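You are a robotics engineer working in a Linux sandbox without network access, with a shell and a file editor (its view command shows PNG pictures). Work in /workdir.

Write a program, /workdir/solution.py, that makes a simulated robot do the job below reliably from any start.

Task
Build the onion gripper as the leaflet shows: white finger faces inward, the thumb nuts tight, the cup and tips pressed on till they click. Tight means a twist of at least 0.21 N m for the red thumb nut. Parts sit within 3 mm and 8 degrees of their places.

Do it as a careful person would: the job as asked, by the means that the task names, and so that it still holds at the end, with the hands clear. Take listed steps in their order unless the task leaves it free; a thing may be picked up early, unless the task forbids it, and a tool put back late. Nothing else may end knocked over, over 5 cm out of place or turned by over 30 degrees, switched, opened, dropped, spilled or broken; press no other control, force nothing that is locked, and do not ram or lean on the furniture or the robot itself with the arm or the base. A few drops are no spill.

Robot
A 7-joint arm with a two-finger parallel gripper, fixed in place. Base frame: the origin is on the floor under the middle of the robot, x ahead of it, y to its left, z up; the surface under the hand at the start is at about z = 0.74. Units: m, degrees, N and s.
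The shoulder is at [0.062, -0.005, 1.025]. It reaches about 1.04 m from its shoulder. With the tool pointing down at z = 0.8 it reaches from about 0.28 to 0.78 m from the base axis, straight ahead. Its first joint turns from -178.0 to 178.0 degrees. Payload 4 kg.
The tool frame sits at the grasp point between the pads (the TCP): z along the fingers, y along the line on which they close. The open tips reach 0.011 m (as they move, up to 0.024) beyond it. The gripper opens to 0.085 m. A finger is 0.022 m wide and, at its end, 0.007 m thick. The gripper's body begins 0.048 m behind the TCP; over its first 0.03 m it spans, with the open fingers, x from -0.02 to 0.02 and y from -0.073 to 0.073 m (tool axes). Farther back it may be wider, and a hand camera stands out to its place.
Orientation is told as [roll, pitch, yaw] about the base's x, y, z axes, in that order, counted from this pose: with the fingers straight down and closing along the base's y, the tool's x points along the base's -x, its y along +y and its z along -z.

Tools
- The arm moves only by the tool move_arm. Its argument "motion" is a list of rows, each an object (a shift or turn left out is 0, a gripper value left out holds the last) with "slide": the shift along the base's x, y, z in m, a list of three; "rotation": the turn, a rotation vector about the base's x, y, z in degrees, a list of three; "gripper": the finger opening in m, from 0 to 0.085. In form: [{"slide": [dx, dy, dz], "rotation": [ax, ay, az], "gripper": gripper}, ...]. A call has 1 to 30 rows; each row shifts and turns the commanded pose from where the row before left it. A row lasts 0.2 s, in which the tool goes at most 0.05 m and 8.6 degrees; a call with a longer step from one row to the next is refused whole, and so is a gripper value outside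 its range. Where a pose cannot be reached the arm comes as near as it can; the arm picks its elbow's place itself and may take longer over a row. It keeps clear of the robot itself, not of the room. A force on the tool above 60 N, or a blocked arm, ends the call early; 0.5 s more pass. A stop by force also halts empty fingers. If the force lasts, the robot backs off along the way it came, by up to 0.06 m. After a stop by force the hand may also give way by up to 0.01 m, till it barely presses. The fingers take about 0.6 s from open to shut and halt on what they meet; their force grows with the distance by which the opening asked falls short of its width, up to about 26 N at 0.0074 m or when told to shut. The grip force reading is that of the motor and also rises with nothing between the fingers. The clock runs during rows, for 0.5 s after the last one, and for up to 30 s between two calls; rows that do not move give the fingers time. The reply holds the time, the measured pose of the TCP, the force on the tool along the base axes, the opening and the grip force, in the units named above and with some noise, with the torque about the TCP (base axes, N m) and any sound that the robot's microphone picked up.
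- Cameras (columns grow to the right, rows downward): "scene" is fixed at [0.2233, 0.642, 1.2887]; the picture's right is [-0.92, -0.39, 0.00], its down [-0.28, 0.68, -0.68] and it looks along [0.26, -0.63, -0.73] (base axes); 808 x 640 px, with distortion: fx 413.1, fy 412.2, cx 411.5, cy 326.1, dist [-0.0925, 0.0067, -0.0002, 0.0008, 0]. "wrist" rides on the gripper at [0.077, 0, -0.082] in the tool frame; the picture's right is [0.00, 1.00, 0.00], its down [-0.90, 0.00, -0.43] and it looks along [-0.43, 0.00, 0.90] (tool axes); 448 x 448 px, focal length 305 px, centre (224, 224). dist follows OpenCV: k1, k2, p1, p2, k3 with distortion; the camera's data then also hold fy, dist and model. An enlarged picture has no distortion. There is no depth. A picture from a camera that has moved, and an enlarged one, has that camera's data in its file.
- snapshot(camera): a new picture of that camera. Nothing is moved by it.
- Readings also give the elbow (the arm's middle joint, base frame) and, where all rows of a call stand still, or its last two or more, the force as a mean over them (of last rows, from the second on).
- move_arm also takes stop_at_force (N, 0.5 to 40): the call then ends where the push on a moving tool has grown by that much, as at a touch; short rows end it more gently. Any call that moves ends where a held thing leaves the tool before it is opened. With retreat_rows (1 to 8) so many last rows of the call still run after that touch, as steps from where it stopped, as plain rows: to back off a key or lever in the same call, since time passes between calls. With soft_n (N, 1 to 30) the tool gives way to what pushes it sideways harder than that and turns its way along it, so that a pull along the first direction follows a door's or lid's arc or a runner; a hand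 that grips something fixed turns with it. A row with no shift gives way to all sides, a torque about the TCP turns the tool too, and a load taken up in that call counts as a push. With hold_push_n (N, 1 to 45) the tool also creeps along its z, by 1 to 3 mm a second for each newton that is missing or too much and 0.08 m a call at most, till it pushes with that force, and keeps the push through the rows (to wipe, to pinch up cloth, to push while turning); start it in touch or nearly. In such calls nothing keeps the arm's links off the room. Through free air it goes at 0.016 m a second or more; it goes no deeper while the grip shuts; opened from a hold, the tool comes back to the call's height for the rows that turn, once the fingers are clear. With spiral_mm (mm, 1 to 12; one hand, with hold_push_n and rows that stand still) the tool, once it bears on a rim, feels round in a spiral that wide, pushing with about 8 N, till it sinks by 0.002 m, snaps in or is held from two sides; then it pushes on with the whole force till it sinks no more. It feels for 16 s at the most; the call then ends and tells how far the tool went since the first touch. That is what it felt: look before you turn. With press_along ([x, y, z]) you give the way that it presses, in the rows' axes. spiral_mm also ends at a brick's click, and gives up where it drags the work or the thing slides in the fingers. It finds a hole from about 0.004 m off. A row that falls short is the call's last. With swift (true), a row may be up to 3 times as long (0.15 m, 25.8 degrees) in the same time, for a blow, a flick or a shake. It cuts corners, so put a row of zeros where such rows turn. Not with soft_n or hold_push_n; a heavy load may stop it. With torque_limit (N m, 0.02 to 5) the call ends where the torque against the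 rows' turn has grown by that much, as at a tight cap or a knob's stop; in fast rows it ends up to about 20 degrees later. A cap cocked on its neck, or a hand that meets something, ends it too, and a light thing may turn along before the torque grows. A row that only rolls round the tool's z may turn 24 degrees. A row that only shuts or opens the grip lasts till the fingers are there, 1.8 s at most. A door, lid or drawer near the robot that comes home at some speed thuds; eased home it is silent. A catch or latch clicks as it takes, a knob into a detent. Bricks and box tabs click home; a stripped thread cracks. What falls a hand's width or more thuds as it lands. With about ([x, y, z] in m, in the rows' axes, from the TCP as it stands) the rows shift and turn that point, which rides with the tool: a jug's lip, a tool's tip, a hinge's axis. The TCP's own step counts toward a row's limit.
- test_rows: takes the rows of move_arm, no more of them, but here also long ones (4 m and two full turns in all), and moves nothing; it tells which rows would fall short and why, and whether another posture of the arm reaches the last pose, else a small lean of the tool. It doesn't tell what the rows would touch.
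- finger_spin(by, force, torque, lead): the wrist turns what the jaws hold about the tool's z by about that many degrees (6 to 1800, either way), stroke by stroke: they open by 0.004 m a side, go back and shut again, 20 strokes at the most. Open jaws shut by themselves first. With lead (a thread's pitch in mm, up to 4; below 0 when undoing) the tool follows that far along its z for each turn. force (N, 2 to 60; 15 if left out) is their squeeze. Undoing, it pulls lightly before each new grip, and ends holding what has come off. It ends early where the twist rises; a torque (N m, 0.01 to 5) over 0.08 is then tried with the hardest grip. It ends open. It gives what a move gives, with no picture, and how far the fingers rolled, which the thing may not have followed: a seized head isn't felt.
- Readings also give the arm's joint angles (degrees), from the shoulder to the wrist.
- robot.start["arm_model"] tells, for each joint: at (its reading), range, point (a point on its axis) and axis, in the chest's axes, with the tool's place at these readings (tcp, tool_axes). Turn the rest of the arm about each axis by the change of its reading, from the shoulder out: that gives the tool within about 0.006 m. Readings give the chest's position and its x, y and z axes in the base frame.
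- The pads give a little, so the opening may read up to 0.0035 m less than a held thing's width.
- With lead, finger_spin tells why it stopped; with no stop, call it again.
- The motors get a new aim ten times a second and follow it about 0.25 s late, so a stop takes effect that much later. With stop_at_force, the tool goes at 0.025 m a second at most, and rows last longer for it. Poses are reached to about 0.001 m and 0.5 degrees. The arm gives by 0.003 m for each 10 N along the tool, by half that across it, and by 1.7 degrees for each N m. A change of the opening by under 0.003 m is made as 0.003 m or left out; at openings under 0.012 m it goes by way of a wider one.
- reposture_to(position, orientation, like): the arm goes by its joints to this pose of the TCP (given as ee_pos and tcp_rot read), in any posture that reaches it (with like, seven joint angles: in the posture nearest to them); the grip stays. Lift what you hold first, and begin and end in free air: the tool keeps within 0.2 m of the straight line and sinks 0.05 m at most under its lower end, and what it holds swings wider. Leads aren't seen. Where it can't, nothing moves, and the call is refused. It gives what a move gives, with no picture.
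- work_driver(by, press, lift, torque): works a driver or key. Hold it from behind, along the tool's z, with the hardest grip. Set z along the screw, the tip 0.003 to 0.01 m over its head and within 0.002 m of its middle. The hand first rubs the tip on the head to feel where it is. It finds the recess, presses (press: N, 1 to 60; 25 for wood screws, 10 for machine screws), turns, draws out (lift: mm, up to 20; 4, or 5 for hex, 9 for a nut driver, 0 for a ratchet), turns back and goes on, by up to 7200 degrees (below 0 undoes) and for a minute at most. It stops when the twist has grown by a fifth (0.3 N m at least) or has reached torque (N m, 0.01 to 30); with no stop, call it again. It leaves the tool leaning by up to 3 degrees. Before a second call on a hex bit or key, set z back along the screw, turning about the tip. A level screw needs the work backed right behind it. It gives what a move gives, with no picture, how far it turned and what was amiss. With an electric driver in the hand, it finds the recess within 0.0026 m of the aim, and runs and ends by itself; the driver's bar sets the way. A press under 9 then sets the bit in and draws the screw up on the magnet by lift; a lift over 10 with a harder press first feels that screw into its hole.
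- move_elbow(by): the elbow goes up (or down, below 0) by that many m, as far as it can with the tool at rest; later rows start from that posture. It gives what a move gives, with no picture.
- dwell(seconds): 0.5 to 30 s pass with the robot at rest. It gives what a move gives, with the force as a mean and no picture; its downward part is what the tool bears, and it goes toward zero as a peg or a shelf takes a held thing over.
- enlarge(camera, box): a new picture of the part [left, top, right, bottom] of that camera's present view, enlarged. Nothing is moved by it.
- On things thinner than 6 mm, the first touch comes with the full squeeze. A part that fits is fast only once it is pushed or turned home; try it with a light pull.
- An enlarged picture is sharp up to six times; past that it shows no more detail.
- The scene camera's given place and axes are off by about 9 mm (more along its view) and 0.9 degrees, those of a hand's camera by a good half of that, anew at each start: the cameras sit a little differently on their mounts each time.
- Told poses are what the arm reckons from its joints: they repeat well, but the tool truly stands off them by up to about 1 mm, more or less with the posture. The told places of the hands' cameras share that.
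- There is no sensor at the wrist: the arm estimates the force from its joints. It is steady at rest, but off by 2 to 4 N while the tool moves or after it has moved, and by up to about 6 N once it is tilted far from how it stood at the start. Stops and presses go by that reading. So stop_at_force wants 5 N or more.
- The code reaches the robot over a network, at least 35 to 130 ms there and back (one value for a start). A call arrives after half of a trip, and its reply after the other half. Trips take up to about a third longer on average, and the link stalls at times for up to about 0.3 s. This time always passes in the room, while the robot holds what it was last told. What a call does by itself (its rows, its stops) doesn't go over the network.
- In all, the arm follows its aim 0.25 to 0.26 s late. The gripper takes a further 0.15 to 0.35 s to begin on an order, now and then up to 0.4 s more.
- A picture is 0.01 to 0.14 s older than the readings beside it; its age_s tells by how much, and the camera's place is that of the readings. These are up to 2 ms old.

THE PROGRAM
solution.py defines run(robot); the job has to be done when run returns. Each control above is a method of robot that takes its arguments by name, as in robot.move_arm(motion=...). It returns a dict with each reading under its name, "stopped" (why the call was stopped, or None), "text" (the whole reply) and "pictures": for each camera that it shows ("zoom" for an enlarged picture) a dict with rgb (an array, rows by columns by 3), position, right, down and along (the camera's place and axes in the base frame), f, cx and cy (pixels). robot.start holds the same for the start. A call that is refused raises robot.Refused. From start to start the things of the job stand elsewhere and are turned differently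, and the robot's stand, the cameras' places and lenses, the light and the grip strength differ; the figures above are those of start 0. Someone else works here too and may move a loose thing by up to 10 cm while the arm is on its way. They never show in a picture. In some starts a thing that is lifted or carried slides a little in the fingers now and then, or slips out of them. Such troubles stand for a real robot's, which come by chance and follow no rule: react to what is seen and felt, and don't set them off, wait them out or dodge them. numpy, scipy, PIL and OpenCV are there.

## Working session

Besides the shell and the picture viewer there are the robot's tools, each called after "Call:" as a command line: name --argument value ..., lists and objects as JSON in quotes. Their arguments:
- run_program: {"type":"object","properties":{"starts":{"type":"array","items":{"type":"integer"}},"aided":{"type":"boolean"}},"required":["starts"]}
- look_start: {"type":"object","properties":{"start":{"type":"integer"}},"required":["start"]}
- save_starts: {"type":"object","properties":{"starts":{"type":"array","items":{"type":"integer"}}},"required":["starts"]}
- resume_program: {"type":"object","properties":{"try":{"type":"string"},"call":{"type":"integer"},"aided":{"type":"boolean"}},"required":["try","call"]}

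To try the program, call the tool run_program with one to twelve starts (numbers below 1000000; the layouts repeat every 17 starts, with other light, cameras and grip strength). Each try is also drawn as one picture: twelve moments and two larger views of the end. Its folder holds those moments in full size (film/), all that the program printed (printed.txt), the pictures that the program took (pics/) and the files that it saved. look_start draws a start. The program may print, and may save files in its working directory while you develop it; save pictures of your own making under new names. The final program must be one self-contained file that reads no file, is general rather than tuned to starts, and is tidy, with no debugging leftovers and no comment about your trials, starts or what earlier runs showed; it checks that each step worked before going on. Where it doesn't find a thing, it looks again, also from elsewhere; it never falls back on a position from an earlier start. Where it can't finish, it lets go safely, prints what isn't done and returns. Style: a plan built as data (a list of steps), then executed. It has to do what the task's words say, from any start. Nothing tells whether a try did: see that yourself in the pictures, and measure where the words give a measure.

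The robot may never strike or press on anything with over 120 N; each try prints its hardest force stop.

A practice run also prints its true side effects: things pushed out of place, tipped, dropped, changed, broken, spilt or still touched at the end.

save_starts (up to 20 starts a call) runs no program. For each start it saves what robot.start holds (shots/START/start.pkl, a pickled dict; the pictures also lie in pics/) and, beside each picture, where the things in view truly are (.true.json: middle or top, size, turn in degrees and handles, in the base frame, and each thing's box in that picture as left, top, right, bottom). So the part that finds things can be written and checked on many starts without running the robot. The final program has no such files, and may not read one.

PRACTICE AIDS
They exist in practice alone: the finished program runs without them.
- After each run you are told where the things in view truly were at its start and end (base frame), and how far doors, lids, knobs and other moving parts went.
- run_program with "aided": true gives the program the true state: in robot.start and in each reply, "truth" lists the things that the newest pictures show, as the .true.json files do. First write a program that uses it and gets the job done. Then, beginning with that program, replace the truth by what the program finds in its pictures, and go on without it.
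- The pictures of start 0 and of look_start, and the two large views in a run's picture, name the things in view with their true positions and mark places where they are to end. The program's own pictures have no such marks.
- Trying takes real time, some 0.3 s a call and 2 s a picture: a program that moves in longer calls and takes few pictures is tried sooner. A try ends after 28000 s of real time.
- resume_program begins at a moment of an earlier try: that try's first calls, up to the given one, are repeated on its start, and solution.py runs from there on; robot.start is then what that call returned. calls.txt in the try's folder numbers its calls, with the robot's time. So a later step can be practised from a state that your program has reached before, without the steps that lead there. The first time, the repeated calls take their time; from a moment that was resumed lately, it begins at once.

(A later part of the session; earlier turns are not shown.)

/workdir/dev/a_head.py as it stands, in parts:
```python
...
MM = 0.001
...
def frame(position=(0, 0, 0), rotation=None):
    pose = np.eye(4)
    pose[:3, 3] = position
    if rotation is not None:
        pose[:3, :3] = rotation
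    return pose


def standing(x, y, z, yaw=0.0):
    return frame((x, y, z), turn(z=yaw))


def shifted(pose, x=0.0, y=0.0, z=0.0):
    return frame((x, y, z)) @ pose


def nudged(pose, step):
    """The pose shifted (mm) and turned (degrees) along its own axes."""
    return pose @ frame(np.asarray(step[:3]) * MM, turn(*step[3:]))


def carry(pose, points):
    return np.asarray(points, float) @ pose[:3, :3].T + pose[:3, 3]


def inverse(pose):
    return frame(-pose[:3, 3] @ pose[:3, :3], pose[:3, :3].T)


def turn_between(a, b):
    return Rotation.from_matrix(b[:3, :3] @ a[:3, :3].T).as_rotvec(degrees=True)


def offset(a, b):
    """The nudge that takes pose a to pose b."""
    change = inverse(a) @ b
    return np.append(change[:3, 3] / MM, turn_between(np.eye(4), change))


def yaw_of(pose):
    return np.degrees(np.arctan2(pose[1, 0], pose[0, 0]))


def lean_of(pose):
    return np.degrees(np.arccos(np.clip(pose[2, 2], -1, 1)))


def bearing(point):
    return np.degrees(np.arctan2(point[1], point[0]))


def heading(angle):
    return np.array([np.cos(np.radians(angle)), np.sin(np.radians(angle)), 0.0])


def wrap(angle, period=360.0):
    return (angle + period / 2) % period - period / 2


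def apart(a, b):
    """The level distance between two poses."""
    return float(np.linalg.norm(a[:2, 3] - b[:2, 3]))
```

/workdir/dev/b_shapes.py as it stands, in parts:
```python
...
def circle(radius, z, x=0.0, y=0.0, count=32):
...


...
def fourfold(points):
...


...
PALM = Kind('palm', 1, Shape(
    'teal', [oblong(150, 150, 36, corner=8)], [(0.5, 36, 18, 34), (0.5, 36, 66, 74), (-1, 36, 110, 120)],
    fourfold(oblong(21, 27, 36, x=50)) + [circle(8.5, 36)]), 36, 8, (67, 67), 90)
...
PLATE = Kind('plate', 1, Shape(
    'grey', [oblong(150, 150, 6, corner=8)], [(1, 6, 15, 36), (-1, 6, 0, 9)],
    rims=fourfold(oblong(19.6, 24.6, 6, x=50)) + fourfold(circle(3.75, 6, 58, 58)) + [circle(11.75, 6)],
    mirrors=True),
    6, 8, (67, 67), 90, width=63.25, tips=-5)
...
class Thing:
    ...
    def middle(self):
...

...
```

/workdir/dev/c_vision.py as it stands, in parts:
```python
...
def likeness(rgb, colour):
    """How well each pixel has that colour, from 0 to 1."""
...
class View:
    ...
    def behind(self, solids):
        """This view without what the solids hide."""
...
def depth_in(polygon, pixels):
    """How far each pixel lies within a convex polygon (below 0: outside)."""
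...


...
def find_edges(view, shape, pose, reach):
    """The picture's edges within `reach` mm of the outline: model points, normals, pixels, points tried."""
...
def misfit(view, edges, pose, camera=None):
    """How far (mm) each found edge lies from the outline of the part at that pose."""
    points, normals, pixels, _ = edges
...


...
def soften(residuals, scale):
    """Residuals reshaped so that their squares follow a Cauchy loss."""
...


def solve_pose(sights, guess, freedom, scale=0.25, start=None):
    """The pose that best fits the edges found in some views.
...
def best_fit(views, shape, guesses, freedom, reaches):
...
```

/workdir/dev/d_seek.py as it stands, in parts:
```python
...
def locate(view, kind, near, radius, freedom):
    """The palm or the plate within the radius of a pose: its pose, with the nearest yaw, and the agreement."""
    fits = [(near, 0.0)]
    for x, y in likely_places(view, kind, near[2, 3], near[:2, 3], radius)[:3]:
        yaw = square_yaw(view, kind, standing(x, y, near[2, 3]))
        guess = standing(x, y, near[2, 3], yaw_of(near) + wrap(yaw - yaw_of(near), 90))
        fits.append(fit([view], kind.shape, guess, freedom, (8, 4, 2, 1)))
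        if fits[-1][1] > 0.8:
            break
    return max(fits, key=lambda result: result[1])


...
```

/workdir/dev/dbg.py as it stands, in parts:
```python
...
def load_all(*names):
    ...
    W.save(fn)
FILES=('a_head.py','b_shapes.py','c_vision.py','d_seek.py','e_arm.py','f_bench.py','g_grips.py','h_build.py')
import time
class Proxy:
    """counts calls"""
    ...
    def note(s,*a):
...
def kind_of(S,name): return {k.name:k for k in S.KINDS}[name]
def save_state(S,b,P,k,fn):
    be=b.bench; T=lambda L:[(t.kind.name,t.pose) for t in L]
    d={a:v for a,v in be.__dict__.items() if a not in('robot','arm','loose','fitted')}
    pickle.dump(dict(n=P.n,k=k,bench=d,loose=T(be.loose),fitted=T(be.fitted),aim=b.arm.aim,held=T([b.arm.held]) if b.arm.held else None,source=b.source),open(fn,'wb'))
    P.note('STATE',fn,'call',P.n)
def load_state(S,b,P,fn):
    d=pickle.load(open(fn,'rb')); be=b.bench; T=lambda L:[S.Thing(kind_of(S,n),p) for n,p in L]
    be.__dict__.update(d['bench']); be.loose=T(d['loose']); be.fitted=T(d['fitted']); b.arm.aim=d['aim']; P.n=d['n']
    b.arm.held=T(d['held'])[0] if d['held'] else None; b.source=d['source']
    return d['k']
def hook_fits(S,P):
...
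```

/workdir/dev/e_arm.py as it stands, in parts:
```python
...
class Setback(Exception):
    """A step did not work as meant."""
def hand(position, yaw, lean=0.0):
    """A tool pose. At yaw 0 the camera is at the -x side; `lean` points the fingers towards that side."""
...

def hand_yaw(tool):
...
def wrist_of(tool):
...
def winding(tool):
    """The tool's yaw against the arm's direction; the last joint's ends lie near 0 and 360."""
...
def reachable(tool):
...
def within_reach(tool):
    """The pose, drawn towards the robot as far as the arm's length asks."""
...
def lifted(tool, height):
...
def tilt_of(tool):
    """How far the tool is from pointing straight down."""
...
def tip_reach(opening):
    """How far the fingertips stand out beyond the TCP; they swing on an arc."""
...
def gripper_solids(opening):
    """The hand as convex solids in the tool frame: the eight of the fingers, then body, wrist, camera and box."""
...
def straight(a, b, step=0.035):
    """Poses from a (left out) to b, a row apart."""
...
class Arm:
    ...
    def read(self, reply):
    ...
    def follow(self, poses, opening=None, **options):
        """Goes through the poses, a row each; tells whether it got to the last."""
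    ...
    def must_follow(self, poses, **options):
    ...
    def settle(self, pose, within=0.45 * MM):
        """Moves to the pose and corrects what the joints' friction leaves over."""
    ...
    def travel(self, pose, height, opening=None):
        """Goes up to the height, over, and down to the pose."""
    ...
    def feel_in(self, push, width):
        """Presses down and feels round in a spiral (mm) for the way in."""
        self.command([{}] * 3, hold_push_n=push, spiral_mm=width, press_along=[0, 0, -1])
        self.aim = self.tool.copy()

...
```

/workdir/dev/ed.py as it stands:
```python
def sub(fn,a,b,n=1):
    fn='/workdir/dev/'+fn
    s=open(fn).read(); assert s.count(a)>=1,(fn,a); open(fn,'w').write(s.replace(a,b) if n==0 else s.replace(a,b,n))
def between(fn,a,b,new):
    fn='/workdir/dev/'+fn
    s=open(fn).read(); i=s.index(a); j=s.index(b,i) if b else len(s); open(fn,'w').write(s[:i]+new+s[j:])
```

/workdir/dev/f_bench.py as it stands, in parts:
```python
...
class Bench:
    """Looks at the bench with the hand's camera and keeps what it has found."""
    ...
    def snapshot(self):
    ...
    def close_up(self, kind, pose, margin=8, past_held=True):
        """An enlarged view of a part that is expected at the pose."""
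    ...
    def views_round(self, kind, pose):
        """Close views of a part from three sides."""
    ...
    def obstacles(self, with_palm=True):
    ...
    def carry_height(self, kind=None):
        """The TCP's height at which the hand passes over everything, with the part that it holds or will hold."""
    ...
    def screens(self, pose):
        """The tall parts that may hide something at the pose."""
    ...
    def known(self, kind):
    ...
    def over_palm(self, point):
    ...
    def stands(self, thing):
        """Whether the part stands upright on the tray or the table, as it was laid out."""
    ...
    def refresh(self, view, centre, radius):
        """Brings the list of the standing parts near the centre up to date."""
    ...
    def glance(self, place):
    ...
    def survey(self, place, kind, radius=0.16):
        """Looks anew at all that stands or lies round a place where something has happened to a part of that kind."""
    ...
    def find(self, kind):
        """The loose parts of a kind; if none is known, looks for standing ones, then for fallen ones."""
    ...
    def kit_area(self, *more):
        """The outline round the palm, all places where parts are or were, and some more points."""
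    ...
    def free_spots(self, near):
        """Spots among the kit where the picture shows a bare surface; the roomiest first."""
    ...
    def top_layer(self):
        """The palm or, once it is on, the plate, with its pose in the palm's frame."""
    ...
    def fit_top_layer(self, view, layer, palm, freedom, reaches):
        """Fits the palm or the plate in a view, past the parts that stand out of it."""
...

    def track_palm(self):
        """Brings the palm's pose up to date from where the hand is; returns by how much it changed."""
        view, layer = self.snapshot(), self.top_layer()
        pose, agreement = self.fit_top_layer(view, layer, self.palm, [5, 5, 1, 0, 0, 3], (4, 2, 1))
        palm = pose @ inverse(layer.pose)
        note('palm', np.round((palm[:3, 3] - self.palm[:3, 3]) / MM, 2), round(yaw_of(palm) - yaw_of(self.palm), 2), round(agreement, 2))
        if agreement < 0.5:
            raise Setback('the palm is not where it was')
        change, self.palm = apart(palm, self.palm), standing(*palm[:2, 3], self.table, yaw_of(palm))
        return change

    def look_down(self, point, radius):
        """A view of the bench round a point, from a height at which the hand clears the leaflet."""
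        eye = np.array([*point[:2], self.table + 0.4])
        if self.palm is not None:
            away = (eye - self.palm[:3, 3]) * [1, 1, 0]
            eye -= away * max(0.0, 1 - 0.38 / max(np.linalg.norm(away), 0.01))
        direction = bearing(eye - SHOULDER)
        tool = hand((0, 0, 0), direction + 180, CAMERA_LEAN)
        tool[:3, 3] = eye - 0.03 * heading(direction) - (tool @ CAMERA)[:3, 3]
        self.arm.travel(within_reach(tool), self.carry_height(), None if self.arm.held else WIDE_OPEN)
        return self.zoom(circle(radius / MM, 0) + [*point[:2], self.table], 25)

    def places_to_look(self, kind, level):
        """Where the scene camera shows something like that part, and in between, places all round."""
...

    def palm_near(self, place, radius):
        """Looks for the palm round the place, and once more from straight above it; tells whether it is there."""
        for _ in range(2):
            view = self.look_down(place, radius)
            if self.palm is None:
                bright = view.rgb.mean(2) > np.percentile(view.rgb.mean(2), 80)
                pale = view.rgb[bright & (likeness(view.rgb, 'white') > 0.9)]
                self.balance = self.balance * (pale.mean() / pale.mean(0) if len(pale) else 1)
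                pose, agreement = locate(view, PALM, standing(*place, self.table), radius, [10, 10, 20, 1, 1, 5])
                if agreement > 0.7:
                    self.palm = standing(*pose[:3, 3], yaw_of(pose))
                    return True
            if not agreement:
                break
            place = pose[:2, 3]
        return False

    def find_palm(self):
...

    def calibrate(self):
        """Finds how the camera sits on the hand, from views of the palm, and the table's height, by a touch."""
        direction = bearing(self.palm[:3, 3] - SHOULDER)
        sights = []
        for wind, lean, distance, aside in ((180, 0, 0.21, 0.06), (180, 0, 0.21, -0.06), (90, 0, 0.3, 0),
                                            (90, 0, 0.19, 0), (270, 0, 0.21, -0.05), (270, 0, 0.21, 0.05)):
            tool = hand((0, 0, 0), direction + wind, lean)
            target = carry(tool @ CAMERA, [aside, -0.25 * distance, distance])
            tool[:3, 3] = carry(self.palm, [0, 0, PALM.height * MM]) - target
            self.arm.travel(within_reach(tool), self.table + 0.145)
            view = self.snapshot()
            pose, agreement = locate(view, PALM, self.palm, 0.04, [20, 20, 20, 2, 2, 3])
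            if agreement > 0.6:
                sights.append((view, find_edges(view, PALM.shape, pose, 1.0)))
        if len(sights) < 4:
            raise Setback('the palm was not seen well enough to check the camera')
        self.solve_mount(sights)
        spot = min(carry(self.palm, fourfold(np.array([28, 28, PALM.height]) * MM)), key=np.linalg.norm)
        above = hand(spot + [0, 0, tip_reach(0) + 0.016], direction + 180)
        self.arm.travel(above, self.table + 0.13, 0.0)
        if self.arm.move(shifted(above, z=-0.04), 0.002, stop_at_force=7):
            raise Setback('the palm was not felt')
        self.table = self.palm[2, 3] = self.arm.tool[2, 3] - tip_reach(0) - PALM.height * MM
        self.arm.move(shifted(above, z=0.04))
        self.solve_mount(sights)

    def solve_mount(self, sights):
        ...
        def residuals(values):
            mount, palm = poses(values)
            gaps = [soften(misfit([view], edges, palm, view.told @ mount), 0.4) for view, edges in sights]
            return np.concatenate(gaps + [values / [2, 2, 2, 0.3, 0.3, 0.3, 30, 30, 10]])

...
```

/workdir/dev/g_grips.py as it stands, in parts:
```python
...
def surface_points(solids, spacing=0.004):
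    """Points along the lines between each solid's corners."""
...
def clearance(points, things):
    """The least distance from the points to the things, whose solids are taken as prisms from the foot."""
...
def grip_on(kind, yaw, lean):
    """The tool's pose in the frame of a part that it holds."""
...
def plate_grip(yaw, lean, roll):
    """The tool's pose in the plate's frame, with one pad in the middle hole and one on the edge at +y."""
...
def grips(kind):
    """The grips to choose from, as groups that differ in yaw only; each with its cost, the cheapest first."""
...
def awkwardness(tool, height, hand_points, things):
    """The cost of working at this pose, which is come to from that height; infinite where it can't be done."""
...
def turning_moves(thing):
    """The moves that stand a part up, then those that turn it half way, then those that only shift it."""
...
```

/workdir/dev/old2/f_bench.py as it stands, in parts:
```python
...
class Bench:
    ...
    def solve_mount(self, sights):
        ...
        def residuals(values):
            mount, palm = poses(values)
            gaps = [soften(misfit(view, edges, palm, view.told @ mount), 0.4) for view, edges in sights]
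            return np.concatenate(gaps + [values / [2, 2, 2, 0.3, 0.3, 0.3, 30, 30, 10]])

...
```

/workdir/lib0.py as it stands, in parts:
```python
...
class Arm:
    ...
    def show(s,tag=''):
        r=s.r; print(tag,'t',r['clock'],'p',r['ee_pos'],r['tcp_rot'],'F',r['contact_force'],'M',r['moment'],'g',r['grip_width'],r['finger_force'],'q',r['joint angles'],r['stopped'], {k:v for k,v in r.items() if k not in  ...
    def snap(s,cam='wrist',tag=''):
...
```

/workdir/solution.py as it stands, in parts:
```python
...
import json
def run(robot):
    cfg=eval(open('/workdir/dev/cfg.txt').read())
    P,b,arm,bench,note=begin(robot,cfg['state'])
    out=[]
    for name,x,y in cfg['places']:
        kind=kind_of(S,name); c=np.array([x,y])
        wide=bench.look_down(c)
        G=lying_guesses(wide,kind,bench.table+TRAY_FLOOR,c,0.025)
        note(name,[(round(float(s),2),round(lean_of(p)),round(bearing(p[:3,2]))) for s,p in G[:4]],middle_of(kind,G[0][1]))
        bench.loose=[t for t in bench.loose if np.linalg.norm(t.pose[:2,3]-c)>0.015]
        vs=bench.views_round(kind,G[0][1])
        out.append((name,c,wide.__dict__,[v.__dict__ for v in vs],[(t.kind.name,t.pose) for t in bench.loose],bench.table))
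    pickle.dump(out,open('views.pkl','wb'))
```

```bash
cd /workdir/dev; cp -r ../dev/[a-h]_*.py old2/ 2>/dev/null; mkdir -p old3; cp [a-h]_*.py old3/
cat > h_build.py <<'E'

# ---------------------------------------------------------------- the work

@dataclass
class Step:
    name: str
    method: str
    kind: Kind
    seat: np.ndarray              # the part's pose after the step, in the palm's frame
    entry: float = 0              # how far above the seat it meets its hole or its pin, in mm
    pin: Thing = None             # what it goes onto, if that stands out of the plate


THREAD = 6                        # a nut's thread starts this many mm above its seat; its pitch is 1 mm
NUT_ROOM = 0.034                  # the opening between two strokes
DEV = {}
TIGHT = 0.3                       # N m, with room for the error of the reading
TRIES = 6                         # for each step


def room_opening(kind):
    return (kind.width + (9 if kind is PLATE else 14)) * MM


def hand_points(kind):
    return surface_points(gripper_solids(room_opening(kind)))


class Builder:
    """Takes the parts one by one and fits them."""

    def __init__(self, robot):
        self.arm = Arm(robot)
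        self.bench = Bench(robot, self.arm)
        self.source = None            # where the held part was taken
        self.tried = []               # the grips tried in this step
        self.drawn = False            # whether the plate has been drawn along its rails

    # ------------------------------------------------------------ taking a part

    def retry_cost(self, tool):
        """Makes a grip dearer if one like it has been tried at that place."""
        return 30 * sum(apart(tool, old) < 0.02 and abs(wrap(hand_yaw(tool) - hand_yaw(old), 180)) < 40
                        for old in self.tried)

    def seat_tool(self, step, grip, points):
        """The best pose of the tool for putting a part that is held so on its seat, and its cost."""
        seat = self.bench.palm @ step.seat
        yaws = [0] if step.kind is FINGER else range(0, 360, step.kind.period or 15)
        others = [] if step.kind is PLATE else self.bench.obstacles(with_palm=False)
        tools = [seat @ standing(0, 0, 0, yaw) @ grip for yaw in yaws]
        costs = [awkwardness(tool, self.bench.carry_height(step.kind), points, others) for tool in tools]
        return tools[int(np.argmin(costs))], min(costs)

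    def choose_grip(self, step, near=None):
        """The upright part and the grip that are the easiest to take and to put in place; rather one near that pose."""
        bench, kind = self.bench, step.kind
        things = [thing for thing in bench.known(kind) if bench.stands(thing) or (kind is PLATE and lean_of(thing.pose) < 15)]
        height, points = bench.carry_height(kind), hand_points(kind)
        least, choice = np.inf, None
        for tilt_cost, group in grips(kind):
            placing = {}
            for thing in things if tilt_cost < least else ():
                others = [other for other in bench.obstacles() if other is not thing]
                detour = 15 if near is not None and apart(thing.pose, near) > 0.03 else 0
                for k, grip in enumerate(group):
                    tool = thing.pose @ grip
                    cost = tilt_cost + detour + self.retry_cost(tool) + awkwardness(tool, height, points, others)
                    if cost >= least:
                        continue
                    key = k if kind is FINGER else 0
                    if key not in placing:
                        placing[key] = self.seat_tool(step, grip, points)[1]
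                    if cost + placing[key] < least:
                        least, choice = cost + placing[key], (thing, grip)
        return choice

    def fetch(self, step):
        """Takes a part of the step's kind; first stands up what has fallen, if it is needed or in the way."""
        bench = self.bench
        for _ in range(8):
            wanted = bench.find(step.kind)
            in_the_way = [thing for thing in bench.loose if bench.over_palm(thing.middle())]
            if step.kind is PLATE and not self.drawn and bench.stands(wanted[0]):
                self.draw_nearer(wanted[0])
            choice = self.choose_grip(step)
            if choice and all(thing is choice[0] for thing in in_the_way):
                return self.take(step, *choice)
            fallen = [thing for thing in bench.loose if not bench.stands(thing) and thing not in wanted]
            self.stand_up([thing for thing in in_the_way or wanted + fallen if thing.kind is not PLATE])
        raise Setback('no %s could be stood up' % step.kind.name)

    def take(self, step, thing, grip):
        """Grips a part where it stands, and lifts it."""
        arm, bench, kind = self.arm, self.bench, step.kind
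        height = bench.carry_height(kind)
        for _ in range(4):
            arm.travel(lifted(thing.pose @ grip, height), height, room_opening(kind))
            bench.refresh(bench.snapshot(), thing.pose[:2, 3], 0.11)
            choice = self.choose_grip(step, thing.pose)
            if not choice:
                raise Setback('the %s is no longer where it was seen' % kind.name)
            thing, grip = choice
            if (apart(lifted(thing.pose @ grip, height), arm.tool) < 0.02
                    and np.linalg.norm(turn_between(thing.pose @ grip, arm.tool)) < 35):
                break

        def drawn_back(distance):
            tool = thing.pose @ grip
            return tool @ frame((0, 0, -distance * MM)) if kind is PLATE else shifted(tool, z=distance * MM)

        sights = []
        self.watch(thing, sights, 0.7, 'A')
        above = drawn_back(kind.height - kind.tips + 10)
        arm.must_follow(straight(arm.aim, lifted(above, arm.aim[2, 3])))
        arm.must_follow(straight(arm.aim, above, 0.02))
        self.watch(thing, sights, 0.45, 'B')
        self.tried.append(thing.pose @ grip)
        for aside in (0, 0.7, -0.7) if kind is PLATE else (0,):
            miss = frame((aside * MM, 0, 0))
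            if kind is PLATE:
                arm.settle(drawn_back(13) @ miss, 0.35 * MM)
            short = self.descend(drawn_back(0 if kind is PLATE else 1) @ miss)
            if short < (7 if kind is PLATE else 4):
                break
        else:
            raise Setback('the hand met something beside the %s' % kind.name)
        if kind is not PLATE:
            self.watch(thing, sights, 0.3, 'C')
            arm.settle(drawn_back(short and short + 2), 0.5 * MM)
        self.close_on(thing)
        pose = arm.held.pose
        if kind is not PLATE:
            pose[1, 3] = 0
        twist = hand_yaw(inverse(pose))
        arm.held.pose = pose @ standing(0, 0, 0, wrap(twist, 90) if kind.period else twist)
        self.check_held(just_gripped=True)
        arm.must_follow(straight(arm.aim, shifted(arm.aim, z=0.015), 0.008))

    def descend(self, tool):
        """Goes down to the pose by feel; tells by how many mm it was stopped short."""
        if self.arm.move(tool, 0.004, stop_at_force=7):
            return 0.0
        note('descent stopped', np.round(offset(tool, self.arm.tool), 2))
        return max(0.0, self.arm.tool[2, 3] - tool[2, 3]) / MM

    def close_on(self, thing):
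        arm, bench = self.arm, self.bench
        width = arm.grip(0.0)
        note('gripped', thing.kind.name, width, arm.reply['finger_force'], 'lean', round(tilt_of(arm.tool), 1))
        bench.loose.remove(thing)
        bench.places.append(thing.middle())
        if width < 0.5 * thing.kind.width * MM:
            raise Setback('the %s was missed' % thing.kind.name)
        arm.held, self.source = Thing(thing.kind, inverse(arm.tool) @ thing.pose), thing.pose

    def draw_nearer(self, plate):
        """If the plate lies too far off, hooks the shut fingers into a window and draws it along its rails."""
        arm, bench = self.arm, self.bench
        if any(reachable(shifted(plate.pose @ plate_grip(yaw, 0, 4), z=0.035)) for yaw in range(0, 360, 90)):
            return
        row = np.mean([nut.pose[:3, 3] for nut in bench.find(NUT)], 0)
        way = 90 * round(bearing(carry(inverse(plate.pose), row)) / 90)
        if heading(yaw_of(plate.pose) + way) @ (SHOULDER - plate.pose[:3, 3]) < 0:
            way += 180
        hook = standing(0, 0, 0, way) @ hand((0.054, 0, 0.001), 0, 25) @ frame((0.011, 0, -tip_reach(0)))
        arm.travel(shifted(plate.pose @ hook, z=0.07), bench.carry_height(), WIDE_OPEN)
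        self.watch(plate, [], 0.7)
        arm.grip(0.0)
        arm.settle(shifted(plate.pose @ hook, z=0.012))
        pull = heading(yaw_of(plate.pose) + way)
        self.drawn = self.descend(plate.pose @ hook) < 2
        if self.drawn:
            arm.move(shifted(arm.aim, *(0.055 * pull)), 0.005, stop_at_force=15)
        arm.move(arm.aim @ frame((0, 0, -0.03)), 0.01)
        bench.glance(plate.pose[:2, 3])
        note('drawn', self.drawn, bench.find(PLATE)[0].pose[:3, 3])

    def watch(self, thing, sights, least, tag=''):
        """Takes one more close view of a part that stands still, and fits its pose to all of them."""
        kind = thing.kind
        view = self.bench.close_up(kind, thing.pose).behind(self.bench.screens(thing.pose))
        freedom = np.array([5, 5, 2, 0, 0, 10 if kind.period else 0])
        pose, agreement = fit([view], kind.shape, thing.pose, freedom, (4, 2, 0.8))
        if agreement < (min(least, 0.4) if thing.studied else least):
            note('watch', tag, kind.name, 'agreement', round(agreement, 2))
            self.bench.loose.remove(thing)
            raise Setback('the %s does not stand as it seemed to' % kind.name)
        sights.append((view, find_edges(view, kind.shape, pose, 0.6)))
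        thing.pose = solve_pose(sights, thing.pose, freedom * [1, 1, 1 if len(sights) > 1 else 0, 1, 1, 1])
        note('watch', tag, kind.name, np.round(thing.pose[:3, 3] / MM, 1), round(yaw_of(thing.pose), 1), 'single', np.round((pose[:3, 3] - thing.pose[:3, 3]) / MM, 1), round(agreement, 2))

    def check_held(self, just_gripped=False):
        """Looks how the part sits in the hand: the grip may have shifted it sideways, and carrying downwards."""
        held = self.arm.held
        kind = held.kind
        view = self.bench.close_up(kind, self.arm.tool @ held.pose, past_held=False)
        guess = view.tool @ held.pose
        closing = np.abs(held.pose[1, :2]) > 0.7
        sideways, down = (2, 0) if just_gripped else (0.4, 5)
        freedom = [*np.where(closing, 0.3, sideways), down, *np.where(closing, down / 5, 0), 1.5 if kind.period else 0]
        if kind is PLATE:
            freedom = [2, 2, 3, 3, 3, 1]
        pose, agreement = fit([view], kind.shape, guess, freedom, (4, 2, 0.8))
        note('held', kind.name, np.round(offset(guess, pose), 2), round(agreement, 2), self.arm.opening)
        if agreement < 0.7 and not just_gripped:
            slid, better = fit([view], kind.shape, guess, [3, 3, 8, 15, 15, 5 if kind.period else 0], (8, 4, 2, 0.8))
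            note('   loose', np.round(offset(guess, slid), 2), round(better, 2))
            if better > agreement + 0.15:
                pose, agreement = slid, better
        if agreement > 0.5:
            held.pose = inverse(view.tool) @ pose
        if not just_gripped and (agreement < 0.5 or lean_of(inverse(guess) @ pose) > 4):
            raise Setback('the %s has shifted in the hand' % kind.name)

    # ------------------------------------------------------------ parts that have fallen

    def plan_move(self, thing):
        """The cheapest way to take a part and set it down on a free spot: the move and the part's last pose."""
        bench, kind = self.bench, thing.kind
        spots, points = bench.free_spots(thing.middle()), hand_points(kind)
        others = [other for other in bench.obstacles() if other is not thing]
        area = bench.kit_area(np.zeros(2), thing.middle())

        def has_room(tool, least):
            if not (reachable(tool) and reachable(shifted(tool, z=0.035)) and 60 < winding(tool) < 300
                    and depth_in(area, (wrist_of(tool) + SHOULDER)[None, :2])[0] > -0.03):
                return False
            placed = carry(tool, points)
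            return placed[points[:, 2] < -0.03, 2].min() > bench.table + 0.02 and clearance(placed, others) > least

        def can_go_on(pose):
            return lean_of(pose) < 45 or any(has_room(move.tool, 0.006) for move in turning_moves(Thing(kind, pose))[:6])

        hopeless = set()
        for move in sorted(turning_moves(thing), key=lambda move: move.cost + self.retry_cost(move.tool) / 10):
            end = tuple(np.round((move.rest @ inverse(move.held))[2, :3], 1)) + (round(move.rest[2, 2], 1),)
            if end in hopeless or not has_room(move.tool, 0.002):
                continue
            for spot in spots:
                poses = [standing(*spot, yaw) @ move.rest for yaw in range(0, 360, 15)]
                for pose in sorted(poses, key=lambda pose: abs(winding(pose @ inverse(move.held)) - 180)):
                    if has_room(pose @ inverse(move.held), 0.006) and can_go_on(pose):
                        return move, pose
            hopeless.add(end)
        return None

    def stand_up(self, things):
        """Takes one of these parts and sets it down on a free spot: upright, or a step nearer to that."""
        arm, bench = self.arm, self.bench
        plans = ((thing, self.plan_move(thing)) for thing in things)
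        thing, plan = next(((thing, plan) for thing, plan in plans if plan), (None, None))
        if not plan:
            raise Setback('there is no way to take the part')
        (move, pose), kind = plan, thing.kind
        note('stand up', kind.name, np.round(thing.middle(), 3), 'lean', round(lean_of(thing.pose)), 'cost', round(move.cost, 1), 'hold', round(move.hold, 1), 'tool', round(tilt_of(move.tool)), round(winding(move.tool)), '->', np.round(pose[:3, 3], 3), round(lean_of(pose)), round(tilt_of(pose @ inverse(move.held))), round(winding(pose @ inverse(move.held))))
        height = bench.carry_height(kind) + 0.02
        self.tried.append(move.tool)
        above = shifted(move.tool, z=max(0.02, thing.points()[:, 2].max() + 0.025 - move.tool[2, 3]))
        arm.travel(above, height, room_opening(kind))
        arm.settle(above)
        if self.descend(move.tool) > move.hold:
            raise Setback('the hand met something beside the %s' % kind.name)
        self.close_on(thing)
        arm.must_follow(straight(arm.aim, shifted(arm.aim, z=0.04), 0.008))
        self.put_down(pose, height)
        bench.survey(pose[:2, 3], kind)

    def put_down(self, pose, height):
        """Carries the held part to the pose, sets it down by feel and lets it go."""
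        arm = self.arm
        tool = pose @ inverse(arm.held.pose)
        arm.travel(shifted(tool, z=0.02), height)
        arm.move(shifted(tool, z=-0.015), 0.002, stop_at_force=7)
        self.let_go()

    def recover(self, kind):
        """After a setback: frees the hand, lifts it clear and looks at all that is near."""
        arm, bench = self.arm, self.bench
        places = [arm.tool[:2, 3]]
        if arm.held:
            places.append(self.source[:2, 3])
            self.put_down(self.source, bench.carry_height())
        elif arm.opening < room_opening(kind) - 0.004:
            arm.grip(room_opening(kind))
        arm.move(lifted(arm.aim, bench.carry_height()), 0.02)
        if any(bench.over_palm(np.append(place, 0)) for place in places):
            bench.find_palm()
        bench.survey(places[-1], kind)

    # ------------------------------------------------------------ fitting a part

    def sight_pin(self, step):
        """How far the pin that the part goes onto stands from where it is expected."""
        kind, guess = step.pin.kind, self.bench.palm @ step.pin.pose
        view = self.bench.close_up(kind, guess).behind(self.bench.screens(guess))
        guesses = [nudged(guess, [x, y, 0, 0, 0, 0]) for x, y in ((0, 0), (2, 0), (-2, 0), (0, 2), (0, -2))]
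        pose, agreement = best_fit([view], kind.shape, guesses, [1.5, 1.5, 0, 0, 0, 2 if kind.period else 0], (2, 1, 0.6))
        note('pin', np.round((pose[:3, 3] - guess[:3, 3]) / MM, 2), round(agreement, 2))
        return pose[:3, 3] - guess[:3, 3] if agreement > 0.5 else None

    def bring(self, step):
        """Fetches a part and brings it to just above where it enters; returns the part's pose at the seat."""
        arm, bench, kind = self.arm, self.bench, step.kind
        self.fetch(step)
        height = bench.carry_height(kind)

        def above(distance):
            return shifted(bench.palm @ seat @ inverse(arm.held.pose), z=distance * MM)

        for _ in range(4):
            tool, cost = self.seat_tool(step, inverse(arm.held.pose), hand_points(kind))
            if cost == np.inf:
                raise Setback('the %s cannot be put in place as it is held' % kind.name)
            seat = inverse(bench.palm) @ standing(*(bench.palm @ step.seat)[:3, 3], yaw_of(tool @ arm.held.pose))
            arm.travel(lifted(tool @ frame((0, -0.12 if kind is PLATE else 0, 0)), height), height)
            if bench.track_palm() > 0.01:
                continue
            hover = above(step.entry + 12) @ frame((0, 0, -0.022 if step.pin else 0))
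            arm.must_follow(straight(arm.aim, lifted(hover, arm.aim[2, 3])))
            arm.must_follow(straight(arm.aim, hover, 0.02) + [hover])
            self.check_held()
            shift = self.sight_pin(step) if step.pin else None
            if shift is not None:
                seat = inverse(bench.palm) @ shifted(bench.palm @ seat, *shift)
            elif kind is not PLATE and bench.track_palm() > 0.004:
                continue
            arm.settle(above(step.entry + 3))
            note('settled', np.round((arm.tool[:3, 3] - above(0)[:3, 3]) / MM, 2), np.round(turn_between(above(0), arm.tool), 2))
            return bench.palm @ seat
        raise Setback('the place for the %s was not seen well' % kind.name)

    def gap_to(self, seat):
        """How far the held part is above the seat, in mm."""
        return ((self.arm.tool @ self.arm.held.pose)[2, 3] - seat[2, 3]) / MM

    def lower(self, seat, gap):
        """Lowers the held part till it rests at that many mm above the seat."""
        arm = self.arm
        arm.move(shifted(arm.aim, z=(gap - 3 - self.gap_to(seat)) * MM), 0.002, stop_at_force=7)
        note('down', np.round(((arm.tool @ arm.held.pose)[:3, 3] - seat[:3, 3]) / MM, 2), arm.force, bool(arm.stopped))
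        for width in (2, 4):
            if self.gap_to(seat) < gap + 3:
                return
            arm.feel_in(8, width)
            note('felt', np.round(((arm.tool @ arm.held.pose)[:3, 3] - seat[:3, 3]) / MM, 2), arm.force, arm.stopped)
        if self.gap_to(seat) > gap + 3:
            raise Setback('the %s did not go in' % arm.held.kind.name)

    def let_go(self):
        arm = self.arm
        kind, arm.held = arm.held.kind, None
        arm.grip(room_opening(kind) - (3 * MM if kind is PLATE else 0))
        arm.must_follow(straight(arm.aim, within_reach(shifted(arm.aim, z=(kind.height - kind.tips + 12) * MM)), 0.01))

    def sits(self, kind, seat):
        """Looks whether the part sits on its seat; in doubt, from three sides."""
        bench = self.bench

        def shown_by(views, least):
            pose, agreement = fit(views, kind.shape, seat, [0.5, 0.5, 3, 0, 0, 5 if kind.period else 0])
            note('confirm', kind.name, np.round((inverse(seat) @ pose)[:3, 3] / MM, 2), round(yaw_of(inverse(seat) @ pose), 1), round(agreement, 2))
            return agreement > least and abs(pose[2, 3] - seat[2, 3]) < 0.003

        return (shown_by([bench.close_up(kind, seat).behind(bench.screens(seat))], 0.6)
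                or shown_by(bench.views_round(kind, seat), 0.5))

    def set_down(self, step):
        """Lowers a part into its pocket or onto its stud."""
        seat = self.bring(step)
        self.lower(seat, 0)
        self.let_go()
        if not self.sits(step.kind, seat):
            raise Setback('the %s does not sit in its place' % step.kind.name)
        self.bench.fitted.append(Thing(step.kind, inverse(self.bench.palm) @ seat))

    def slide_on(self, step):
        """Threads the plate onto the fingers as far as the hand can go with it, and lets it slide on."""
        arm = self.arm
        seat = self.bring(step)
        for gap in (50, 44):
            arm.move(shifted(seat @ inverse(arm.held.pose), z=gap * MM), 0.002, stop_at_force=7)
            note('lowered', round(self.gap_to(seat), 1), arm.force, arm.stopped)
            if self.gap_to(seat) > gap + 2:
                raise Setback('the plate did not go over the fingers')
            self.check_held()
        self.let_go()
        arm.must_follow(straight(arm.aim, within_reach(shifted(arm.aim, z=0.03))))
        self.bench.fitted.append(Thing(PLATE, inverse(self.bench.palm) @ seat))

    def bed_down(self, step):
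        """Looks whether the plate lies on the sleeves; if it has caught, rubs it down at its highest corner."""
        arm, bench = self.arm, self.bench
        layer = bench.top_layer()
        seat = bench.palm @ layer.pose
        for attempt in range(4):
            view = bench.look_down(seat[:2, 3], 0.11) if attempt else bench.snapshot()
            fits = [bench.fit_top_layer(view, Thing(PLATE, shifted(layer.pose, z=gap * MM)), bench.palm,
                                        [3, 3, 10, 3, 3, 2], (6, 3, 1.5, 0.8)) for gap in (0, 9, 18, 30)]
            pose, agreement = max(fits, key=lambda result: result[1])
            note('confirm plate', np.round(offset(seat, pose), 2), round(agreement, 2))
            spots = carry(pose, fourfold(np.array([40, 40, PLATE.height]) * MM))
            if agreement > 0.6 and spots[:, 2].max() < seat[2, 3] + (PLATE.height + 4) * MM:
                layer.pose = inverse(bench.palm) @ standing(*pose[:2, 3], seat[2, 3], yaw_of(pose))
                return
            if attempt and agreement > 0.5:
                self.rub_down(spots[np.argsort(-spots[:, 2])[(attempt - 1) % 2]], seat)
        raise Setback('the plate does not lie on the sleeves')

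    def rub_down(self, spot, seat):
        """Presses lightly on the plate with the shut fingers and moves them in a small circle."""
        arm, bench = self.arm, self.bench
        points, others = surface_points(gripper_solids(0)), bench.obstacles(with_palm=False)
        tools = [hand((*spot[:2], seat[2, 3] + 0.01 + tip_reach(0)), yaw) for yaw in range(0, 360, 15)]
        tool = min(tools, key=lambda tool: awkwardness(tool, bench.carry_height(), points, others))
        arm.travel(shifted(tool, z=spot[2] - seat[2, 3] + 0.005), bench.carry_height(), 0.0)
        if not arm.move(shifted(tool, z=-0.008), 0.002, stop_at_force=7):
            arm.follow([shifted(arm.aim, *(0.002 * heading(angle))) for angle in range(0, 720, 45)], hold_push_n=8)

    def stroke_for(self, seat):
        """The tool's pose on the seated nut from which the longest clockwise stroke begins, and its angle."""
        points = surface_points(gripper_solids(NUT_ROOM))
        others = self.bench.obstacles(with_palm=False)
        others = [thing for thing in others if apart(thing.pose, seat) > 0.01]
        direction = bearing(seat[:3, 3] - SHOULDER)
        for lean in (0, 4, 7, 10):
            tools = [standing(*seat[:3, 3], direction + wind) @ shifted(grip_on(NUT, 0, lean), z=0.0055)
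                     for wind in range(45, 316, 15)]
            best, run = (0, None), 0
            for tool in tools:
                run = run + 1 if reachable(tool) and clearance(carry(tool, points), others) > 0.001 else 0
                best = max(best, (run - 1, tool), key=lambda stroke: stroke[0])
            if best[0] >= 6 or (lean == 10 and best[0] >= 3):
                return best[1], best[0] // 3 * 45
        raise Setback('there is no room to turn the nut')

    def turn_down(self, step):
        """Turns the nut that sits on its stud down, stroke by stroke, till it is tight."""
        arm, bench = self.arm, self.bench
        nut = min((thing for thing in bench.fitted if thing.kind is NUT), key=lambda nut: apart(nut.pose, step.seat))
        nut.pose[2, 3] = step.seat[2, 3]
        seat = bench.palm @ nut.pose
        first, angle = self.stroke_for(seat)
        centre = seat[:3, 3] if tilt_of(first) > 1 else None
        note('stroke', angle, tilt_of(first), winding(first))
        start = shifted(first, z=(THREAD - 2) * MM)
        arm.travel(shifted(start, z=0.018), bench.carry_height(), NUT_ROOM)
        if self.descend(start) > 2:
            raise Setback('the hand met something beside the nut')
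        turned, resists, tight = 0, False, False
        while not tight:
            if turned > 360 * (THREAD + 3):
                raise Setback('the nut did not get tight')
            start = shifted(first, z=max(0, THREAD - 2 - turned / 360) * MM)
            arm.twist(winding(start) - winding(arm.aim), centre)
            arm.settle(start, 0.6 * MM)
            if arm.grip(0.0) < 0.02:
                raise Setback('the nut is not on its stud')
            before, width = winding(arm.tool), arm.opening
            if resists or turned > 360 * (THREAD + 1):
                tight, resists = self.tighten(min(angle, 90), centre), False
            else:
                resists = not arm.twist(-angle, centre, torque_limit=0.25, **({'hold_push_n': 4} if turned < 200 else {}))
            turned += max(before - winding(arm.tool), 10)
            note('turned', round(turned), np.round((arm.tool[:3, 3] - first[:3, 3]) / MM, 1), width, arm.opening, arm.force, arm.reply['moment'][2], (arm.stopped or '')[:20])
            arm.grip(NUT_ROOM)
            if DEV.get('quick'): tight = True
        arm.must_follow(straight(arm.aim, shifted(arm.aim, z=0.022), 0.01))
        if not DEV.get('quick') and not self.sits(NUT, seat):
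            raise Setback('the nut is not down on the plate')

    def tighten(self, angle, centre):
        """Turns the nut on in small steps; tells whether its twist rose to what is asked."""
        twists = [0]
        for _ in range(angle // 5):
            self.arm.twist(-5, centre)
            twists.append(self.arm.reply['moment'][2])
            if np.mean(twists[-2:]) > TIGHT:
                self.arm.twist(-4, centre)
                note('tighten', twists[1:], self.arm.reply['moment'][2], self.arm.opening)
                return True
        note('loose', twists[1:])
        return False

    def press_on(self, step):
        """Presses the part onto its nipple till it clicks."""
        arm = self.arm
        seat = self.bring(step)
        self.lower(seat, 1)
        forces = []
        while 'snap' not in str(arm.reply.get('heard')):
            if arm.force[2] > 36 or len(forces) > 14:
                note('no click', forces, self.gap_to(seat))
                raise Setback('the %s did not click' % step.kind.name)
            arm.move(shifted(arm.aim, z=-0.0025))
            forces.append(float(arm.force[2]))
        note('clicked', forces, round(self.gap_to(seat), 1))
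        arm.move(arm.tool)
        self.bench.fitted.append(Thing(step.kind, inverse(self.bench.palm) @ seat))
        self.let_go()
        if DEV: self.sits(step.kind, seat)


def seat_at(x, y, z, yaw=0.0):
    return standing(x * MM, y * MM, z * MM, yaw)


POCKETS = [(50, 0, -90), (0, 50, 0), (-50, 0, 90), (0, -50, 180)]
PLAN = [
    Step('stem in', 'set_down', STEM, seat_at(0, 0, 24), 12),
    *(Step('sleeve %d on' % k, 'set_down', SLEEVE, seat_at(x, y, 36), 32) for k, (x, y) in enumerate(CORNERS, 1)),
    *(Step('finger %d in' % k, 'set_down', FINGER, seat_at(x, y, 24, yaw), 12) for k, (x, y, yaw) in enumerate(POCKETS, 1)),
    Step('plate on', 'slide_on', PLATE, seat_at(0, 0, 50), 69),
    Step('plate down', 'bed_down', PLATE, seat_at(0, 0, 50)),
    *(step for k, (x, y) in enumerate(CORNERS[::2] + CORNERS[1::2], 1) for step in (
        Step('nut %d on' % k, 'set_down', NUT, seat_at(x, y, 56 + THREAD), 6, Thing(STUD, seat_at(x, y, 0))),
        Step('nut %d tight' % k, 'turn_down', NUT, seat_at(x, y, 56)))),
    Step('cup on', 'press_on', CUP, seat_at(0, 0, 78), 8, Thing(STEM_TOP, seat_at(0, 0, 24))),
    *(Step('tip %d on' % k, 'press_on', TIP, seat_at(x, y, 109.5), 8.5, Thing(FINGER_TOP, seat_at(x, y, 24, yaw)))
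      for k, (x, y, yaw) in enumerate(POCKETS, 1)),
]
E
diff old3/h_build.py old2/h_build.py | head -3; git -C /workdir status 2>&1 | head -1
```

```text
bash: line 646: git: command not found
```

```bash
cd /workdir/dev; cat > /tmp/e.py <<'E'
from ed import *
between('f_bench.py','    def track_palm(self):','    def look_down(self','''    def track_palm(self):
        """Brings the palm's pose up to date from where the hand is, or seeks it anew; tells by how much it changed."""
        layer = self.top_layer()
        pose, agreement = self.fit_top_layer(self.snapshot(), layer, self.palm, [5, 5, 1, 0, 0, 3], (4, 2, 1))
        palm = pose @ inverse(layer.pose)
        note('palm', np.round((palm[:3, 3] - self.palm[:3, 3]) / MM, 2), round(yaw_of(palm) - yaw_of(self.palm), 2), round(agreement, 2))
        if agreement < 0.55:
            self.find_palm()
            return np.inf
        change, self.palm = apart(palm, self.palm), standing(*palm[:2, 3], self.table, yaw_of(palm))
        return change

''')
between('f_bench.py','    def palm_near(self','    def calibrate(self','''    def palm_near(self, place):
        """Looks for the palm round the place, and once more from straight above it; tells whether it is there."""
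        layer, first = self.top_layer(), self.palm is None
        freedom = [10, 10, 20, 1, 1, 5] if first else [10, 10, 1, 0, 0, 5]
        for _ in range(2):
            view = self.look_down(place, 0.22)
            if first:
                bright = view.rgb.mean(2) > np.percentile(view.rgb.mean(2), 80)
                pale = view.rgb[bright & (likeness(view.rgb, 'white') > 0.9)]
                self.balance = self.balance * (pale.mean() / pale.mean(0) if len(pale) else 1)
            near = standing(*place, self.table, 0 if first else yaw_of(self.palm)) @ layer.pose
            pose, agreement = locate(view, layer.kind, near, 0.22, freedom)
            if not agreement:
                break
            pose, agreement = self.fit_top_layer(view, layer, pose @ inverse(layer.pose), freedom, (3, 1.5))
            palm = pose @ inverse(layer.pose)
            note('palm near', np.round(palm[:3, 3], 4), round(yaw_of(palm), 1), round(agreement, 2))
            place = palm[:2, 3]
            if agreement > 0.7:
                self.palm = standing(*place, palm[2, 3] if first else self.table, yaw_of(palm))
                return True
        return False

    def find_palm(self):
        if self.palm is not None and self.palm_near(self.palm[:2, 3]):
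            return
        layer = self.top_layer()
        if not any(map(self.palm_near, self.places_to_look(layer.kind, self.table + layer.pose[2, 3]))):
            raise Setback('the palm was not found')

''')
sub('f_bench.py','soften(misfit([view], edges','soften(misfit(view, edges')
sub('h_build.py','if short < (7 if kind is PLATE else 4):','if short < (4 if kind is not PLATE else 1 if bench.stands(thing) else 7):')
between('h_build.py','    def recover(self, kind):','    # ------------------------------------------------------------ fitting a part','''''')
sub('h_build.py','''        if DEV: self.sits(step.kind, seat)
''','''        if DEV: self.sits(step.kind, seat)

    # ------------------------------------------------------------ running the plan

    def get_ready(self, step):
        self.bench.find_palm()
        self.bench.calibrate()

    def free_hand(self, kind):
        """Sets down what the hand holds where it was taken, opens it and lifts it clear."""
        arm, bench = self.arm, self.bench
        arm.aim = arm.tool.copy()
        if arm.held:
            self.put_down(self.source, bench.carry_height())
        elif 0.4 * kind.width * MM < arm.opening < room_opening(kind) - 0.008:
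            arm.grip(arm.opening + 0.007)
        arm.move(lifted(arm.aim, bench.carry_height() + 0.03), 0.02)

    def recover(self, step):
        """After a setback: frees the hand and looks at all that is near; tells whether the step is done after all."""
        arm, bench, kind = self.arm, self.bench, step.kind
        last, held = arm.tool[:3, 3], arm.held
        self.free_hand(kind)
        if kind is PALM:
            return False
        if bench.over_palm(last):
            bench.find_palm()
            if not held and step.method in ('set_down', 'slide_on') and self.sits(kind, bench.palm @ step.seat):
                bench.fitted.append(Thing(kind, step.seat.copy()))
                return True
        bench.survey(self.source[:2, 3] if held else last[:2], kind)
        return False

    def perform(self, step):
        """Does a step, with some more tries after a setback; tells whether it is done."""
        self.tried = []
        for attempt in range(TRIES):
            try:
                if not (attempt and self.recover(step)):
                    getattr(self, step.method)(step)
                return True
            except self.setbacks as setback:
                note('SETBACK', step.name, setback, np.round(self.arm.tool[:3, 3], 3))
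                print('%s: %s' % (step.name, setback))
        return False

    def stand_clear(self, kind):
        for _ in range(3):
            try:
                return self.free_hand(kind)
            except self.setbacks as setback:
                print('letting go: %s' % setback)
''')
sub('h_build.py','''        self.source = None            # where''','''        self.setbacks = (Setback, robot.Refused)
        self.source = None            # where''')
sub('h_build.py','''PLAN = [
''','''PLAN = [
    Step('find the palm', 'get_ready', PALM, seat_at(0, 0, 0)),
''')
open('/workdir/dev/h_build.py','a').write('''

def run(robot):
    builder, left = Builder(robot), list(PLAN)
    while left and builder.perform(left[0]):
        left.pop(0)
    builder.stand_clear((left or PLAN)[0].kind)
    print('Not done: ' + ', '.join(step.name for step in left) if left else 'The onion gripper is built.')
''')
E
python3 /tmp/e.py 2>&1 || (cp /tmp/e.py ./_e.py && python3 _e.py; rm _e.py)
cat > sol_dev.py <<'E'
import sys; sys.path.insert(0,'/workdir/dev')
from dbg import *
import traceback, os
S=load_all(*FILES)
from sol import *
def run(robot):
    t0=time.time(); c0=time.process_time()
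    P=Proxy(robot); S.note=P.note
    b=Builder(P); k0=0; P.builder=b; hook_fits(S,P)
    cfg=eval(open('/workdir/dev/cfg.txt').read()); S.DEV.update(cfg)
    rec=b.recover
    def recover(step):
        save_state(S,b,P,k,'setback%d.pkl'%P.n); return rec(step)
    b.recover=recover
    try:
        if cfg.get('state'): k0=load_state(S,b,P,cfg['state'])
        if cfg.get('hook'): exec(open(cfg['hook']).read(),dict(globals(),**locals()))
        for k in range(k0,min(len(PLAN),cfg.get('until',99))):
            if k: save_state(S,b,P,k,'state%02d.pkl'%k)
            st=PLAN[k]; P.note('=====',st.name)
            if k==k0 and cfg.get('recover') and b.recover(st): continue
            if not b.perform(st): print('GAVE UP at',st.name); break
            if k==0: P.note('mount',b.bench.palm[:3,3],yaw_of(b.bench.palm),np.round(b.bench.mount[:3,3]*1000,2),np.round(turn_between(np.eye(4),b.bench.mount),2))
        b.stand_clear(st.kind)
        save_state(S,b,P,k+1,'state%02d.pkl'%(k+1))
    except Exception:
        P.note(traceback.format_exc()); print(traceback.format_exc()[-300:])
    print('real %.0f cpu %.0f'%(time.time()-t0,time.process_time()-c0))
E
cat > /tmp/e.py <<'E'
import sys; sys.path.insert(0,'/workdir/dev')
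from ed import *
sub('dbg.py',"T=lambda L:[(t.kind.name,t.pose) for t in L]","T=lambda L:[(t.kind.name,t.pose,t.studied) for t in L]")
sub('dbg.py',"source=b.source),","source=b.source,drawn=b.drawn),")
sub('dbg.py',"T=lambda L:[S.Thing(kind_of(S,n),p) for n,p in L]","T=lambda L:[S.Thing(kind_of(S,n),*p) for n,*p in L]; b.drawn=d.get('drawn',False)")
E
python3 /tmp/e.py; grep -n "def track_palm" -A3 f_bench.py; python3 -c "
from dbg import *
S=load_all(*FILES); print([s.name for s in S.PLAN])"; python3 -m pyflakes --version 2>&1 | head -1
echo "{'full':1}" > cfg.txt; cp sol_dev.py ../solution.py
```

```text
Traceback (most recent call last):
  File "/tmp/e.py", line 1, in <module>
    from ed import *
ModuleNotFoundError: No module named 'ed'
204:    def track_palm(self):
205-        """Brings the palm's pose up to date from where the hand is, or seeks it anew; tells by how much it changed."""
206-        layer = self.top_layer()
207-        pose, agreement = self.fit_top_layer(self.snapshot(), layer, self.palm, [5, 5, 1, 0, 0, 3], (4, 2, 1))
['find the palm', 'stem in', 'sleeve 1 on', 'sleeve 2 on', 'sleeve 3 on', 'sleeve 4 on', 'finger 1 in', 'finger 2 in', 'finger 3 in', 'finger 4 in', 'plate on', 'plate down', 'nut 1 on', 'nut 1 tight', 'nut 2 on', 'nut 2 tight', 'nut 3 on', 'nut 3 tight', 'nut 4 on', 'nut 4 tight', 'cup on', 'tip 1 on', 'tip 2 on', 'tip 3 on', 'tip 4 on']
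python3.13: No module named pyflakes
```

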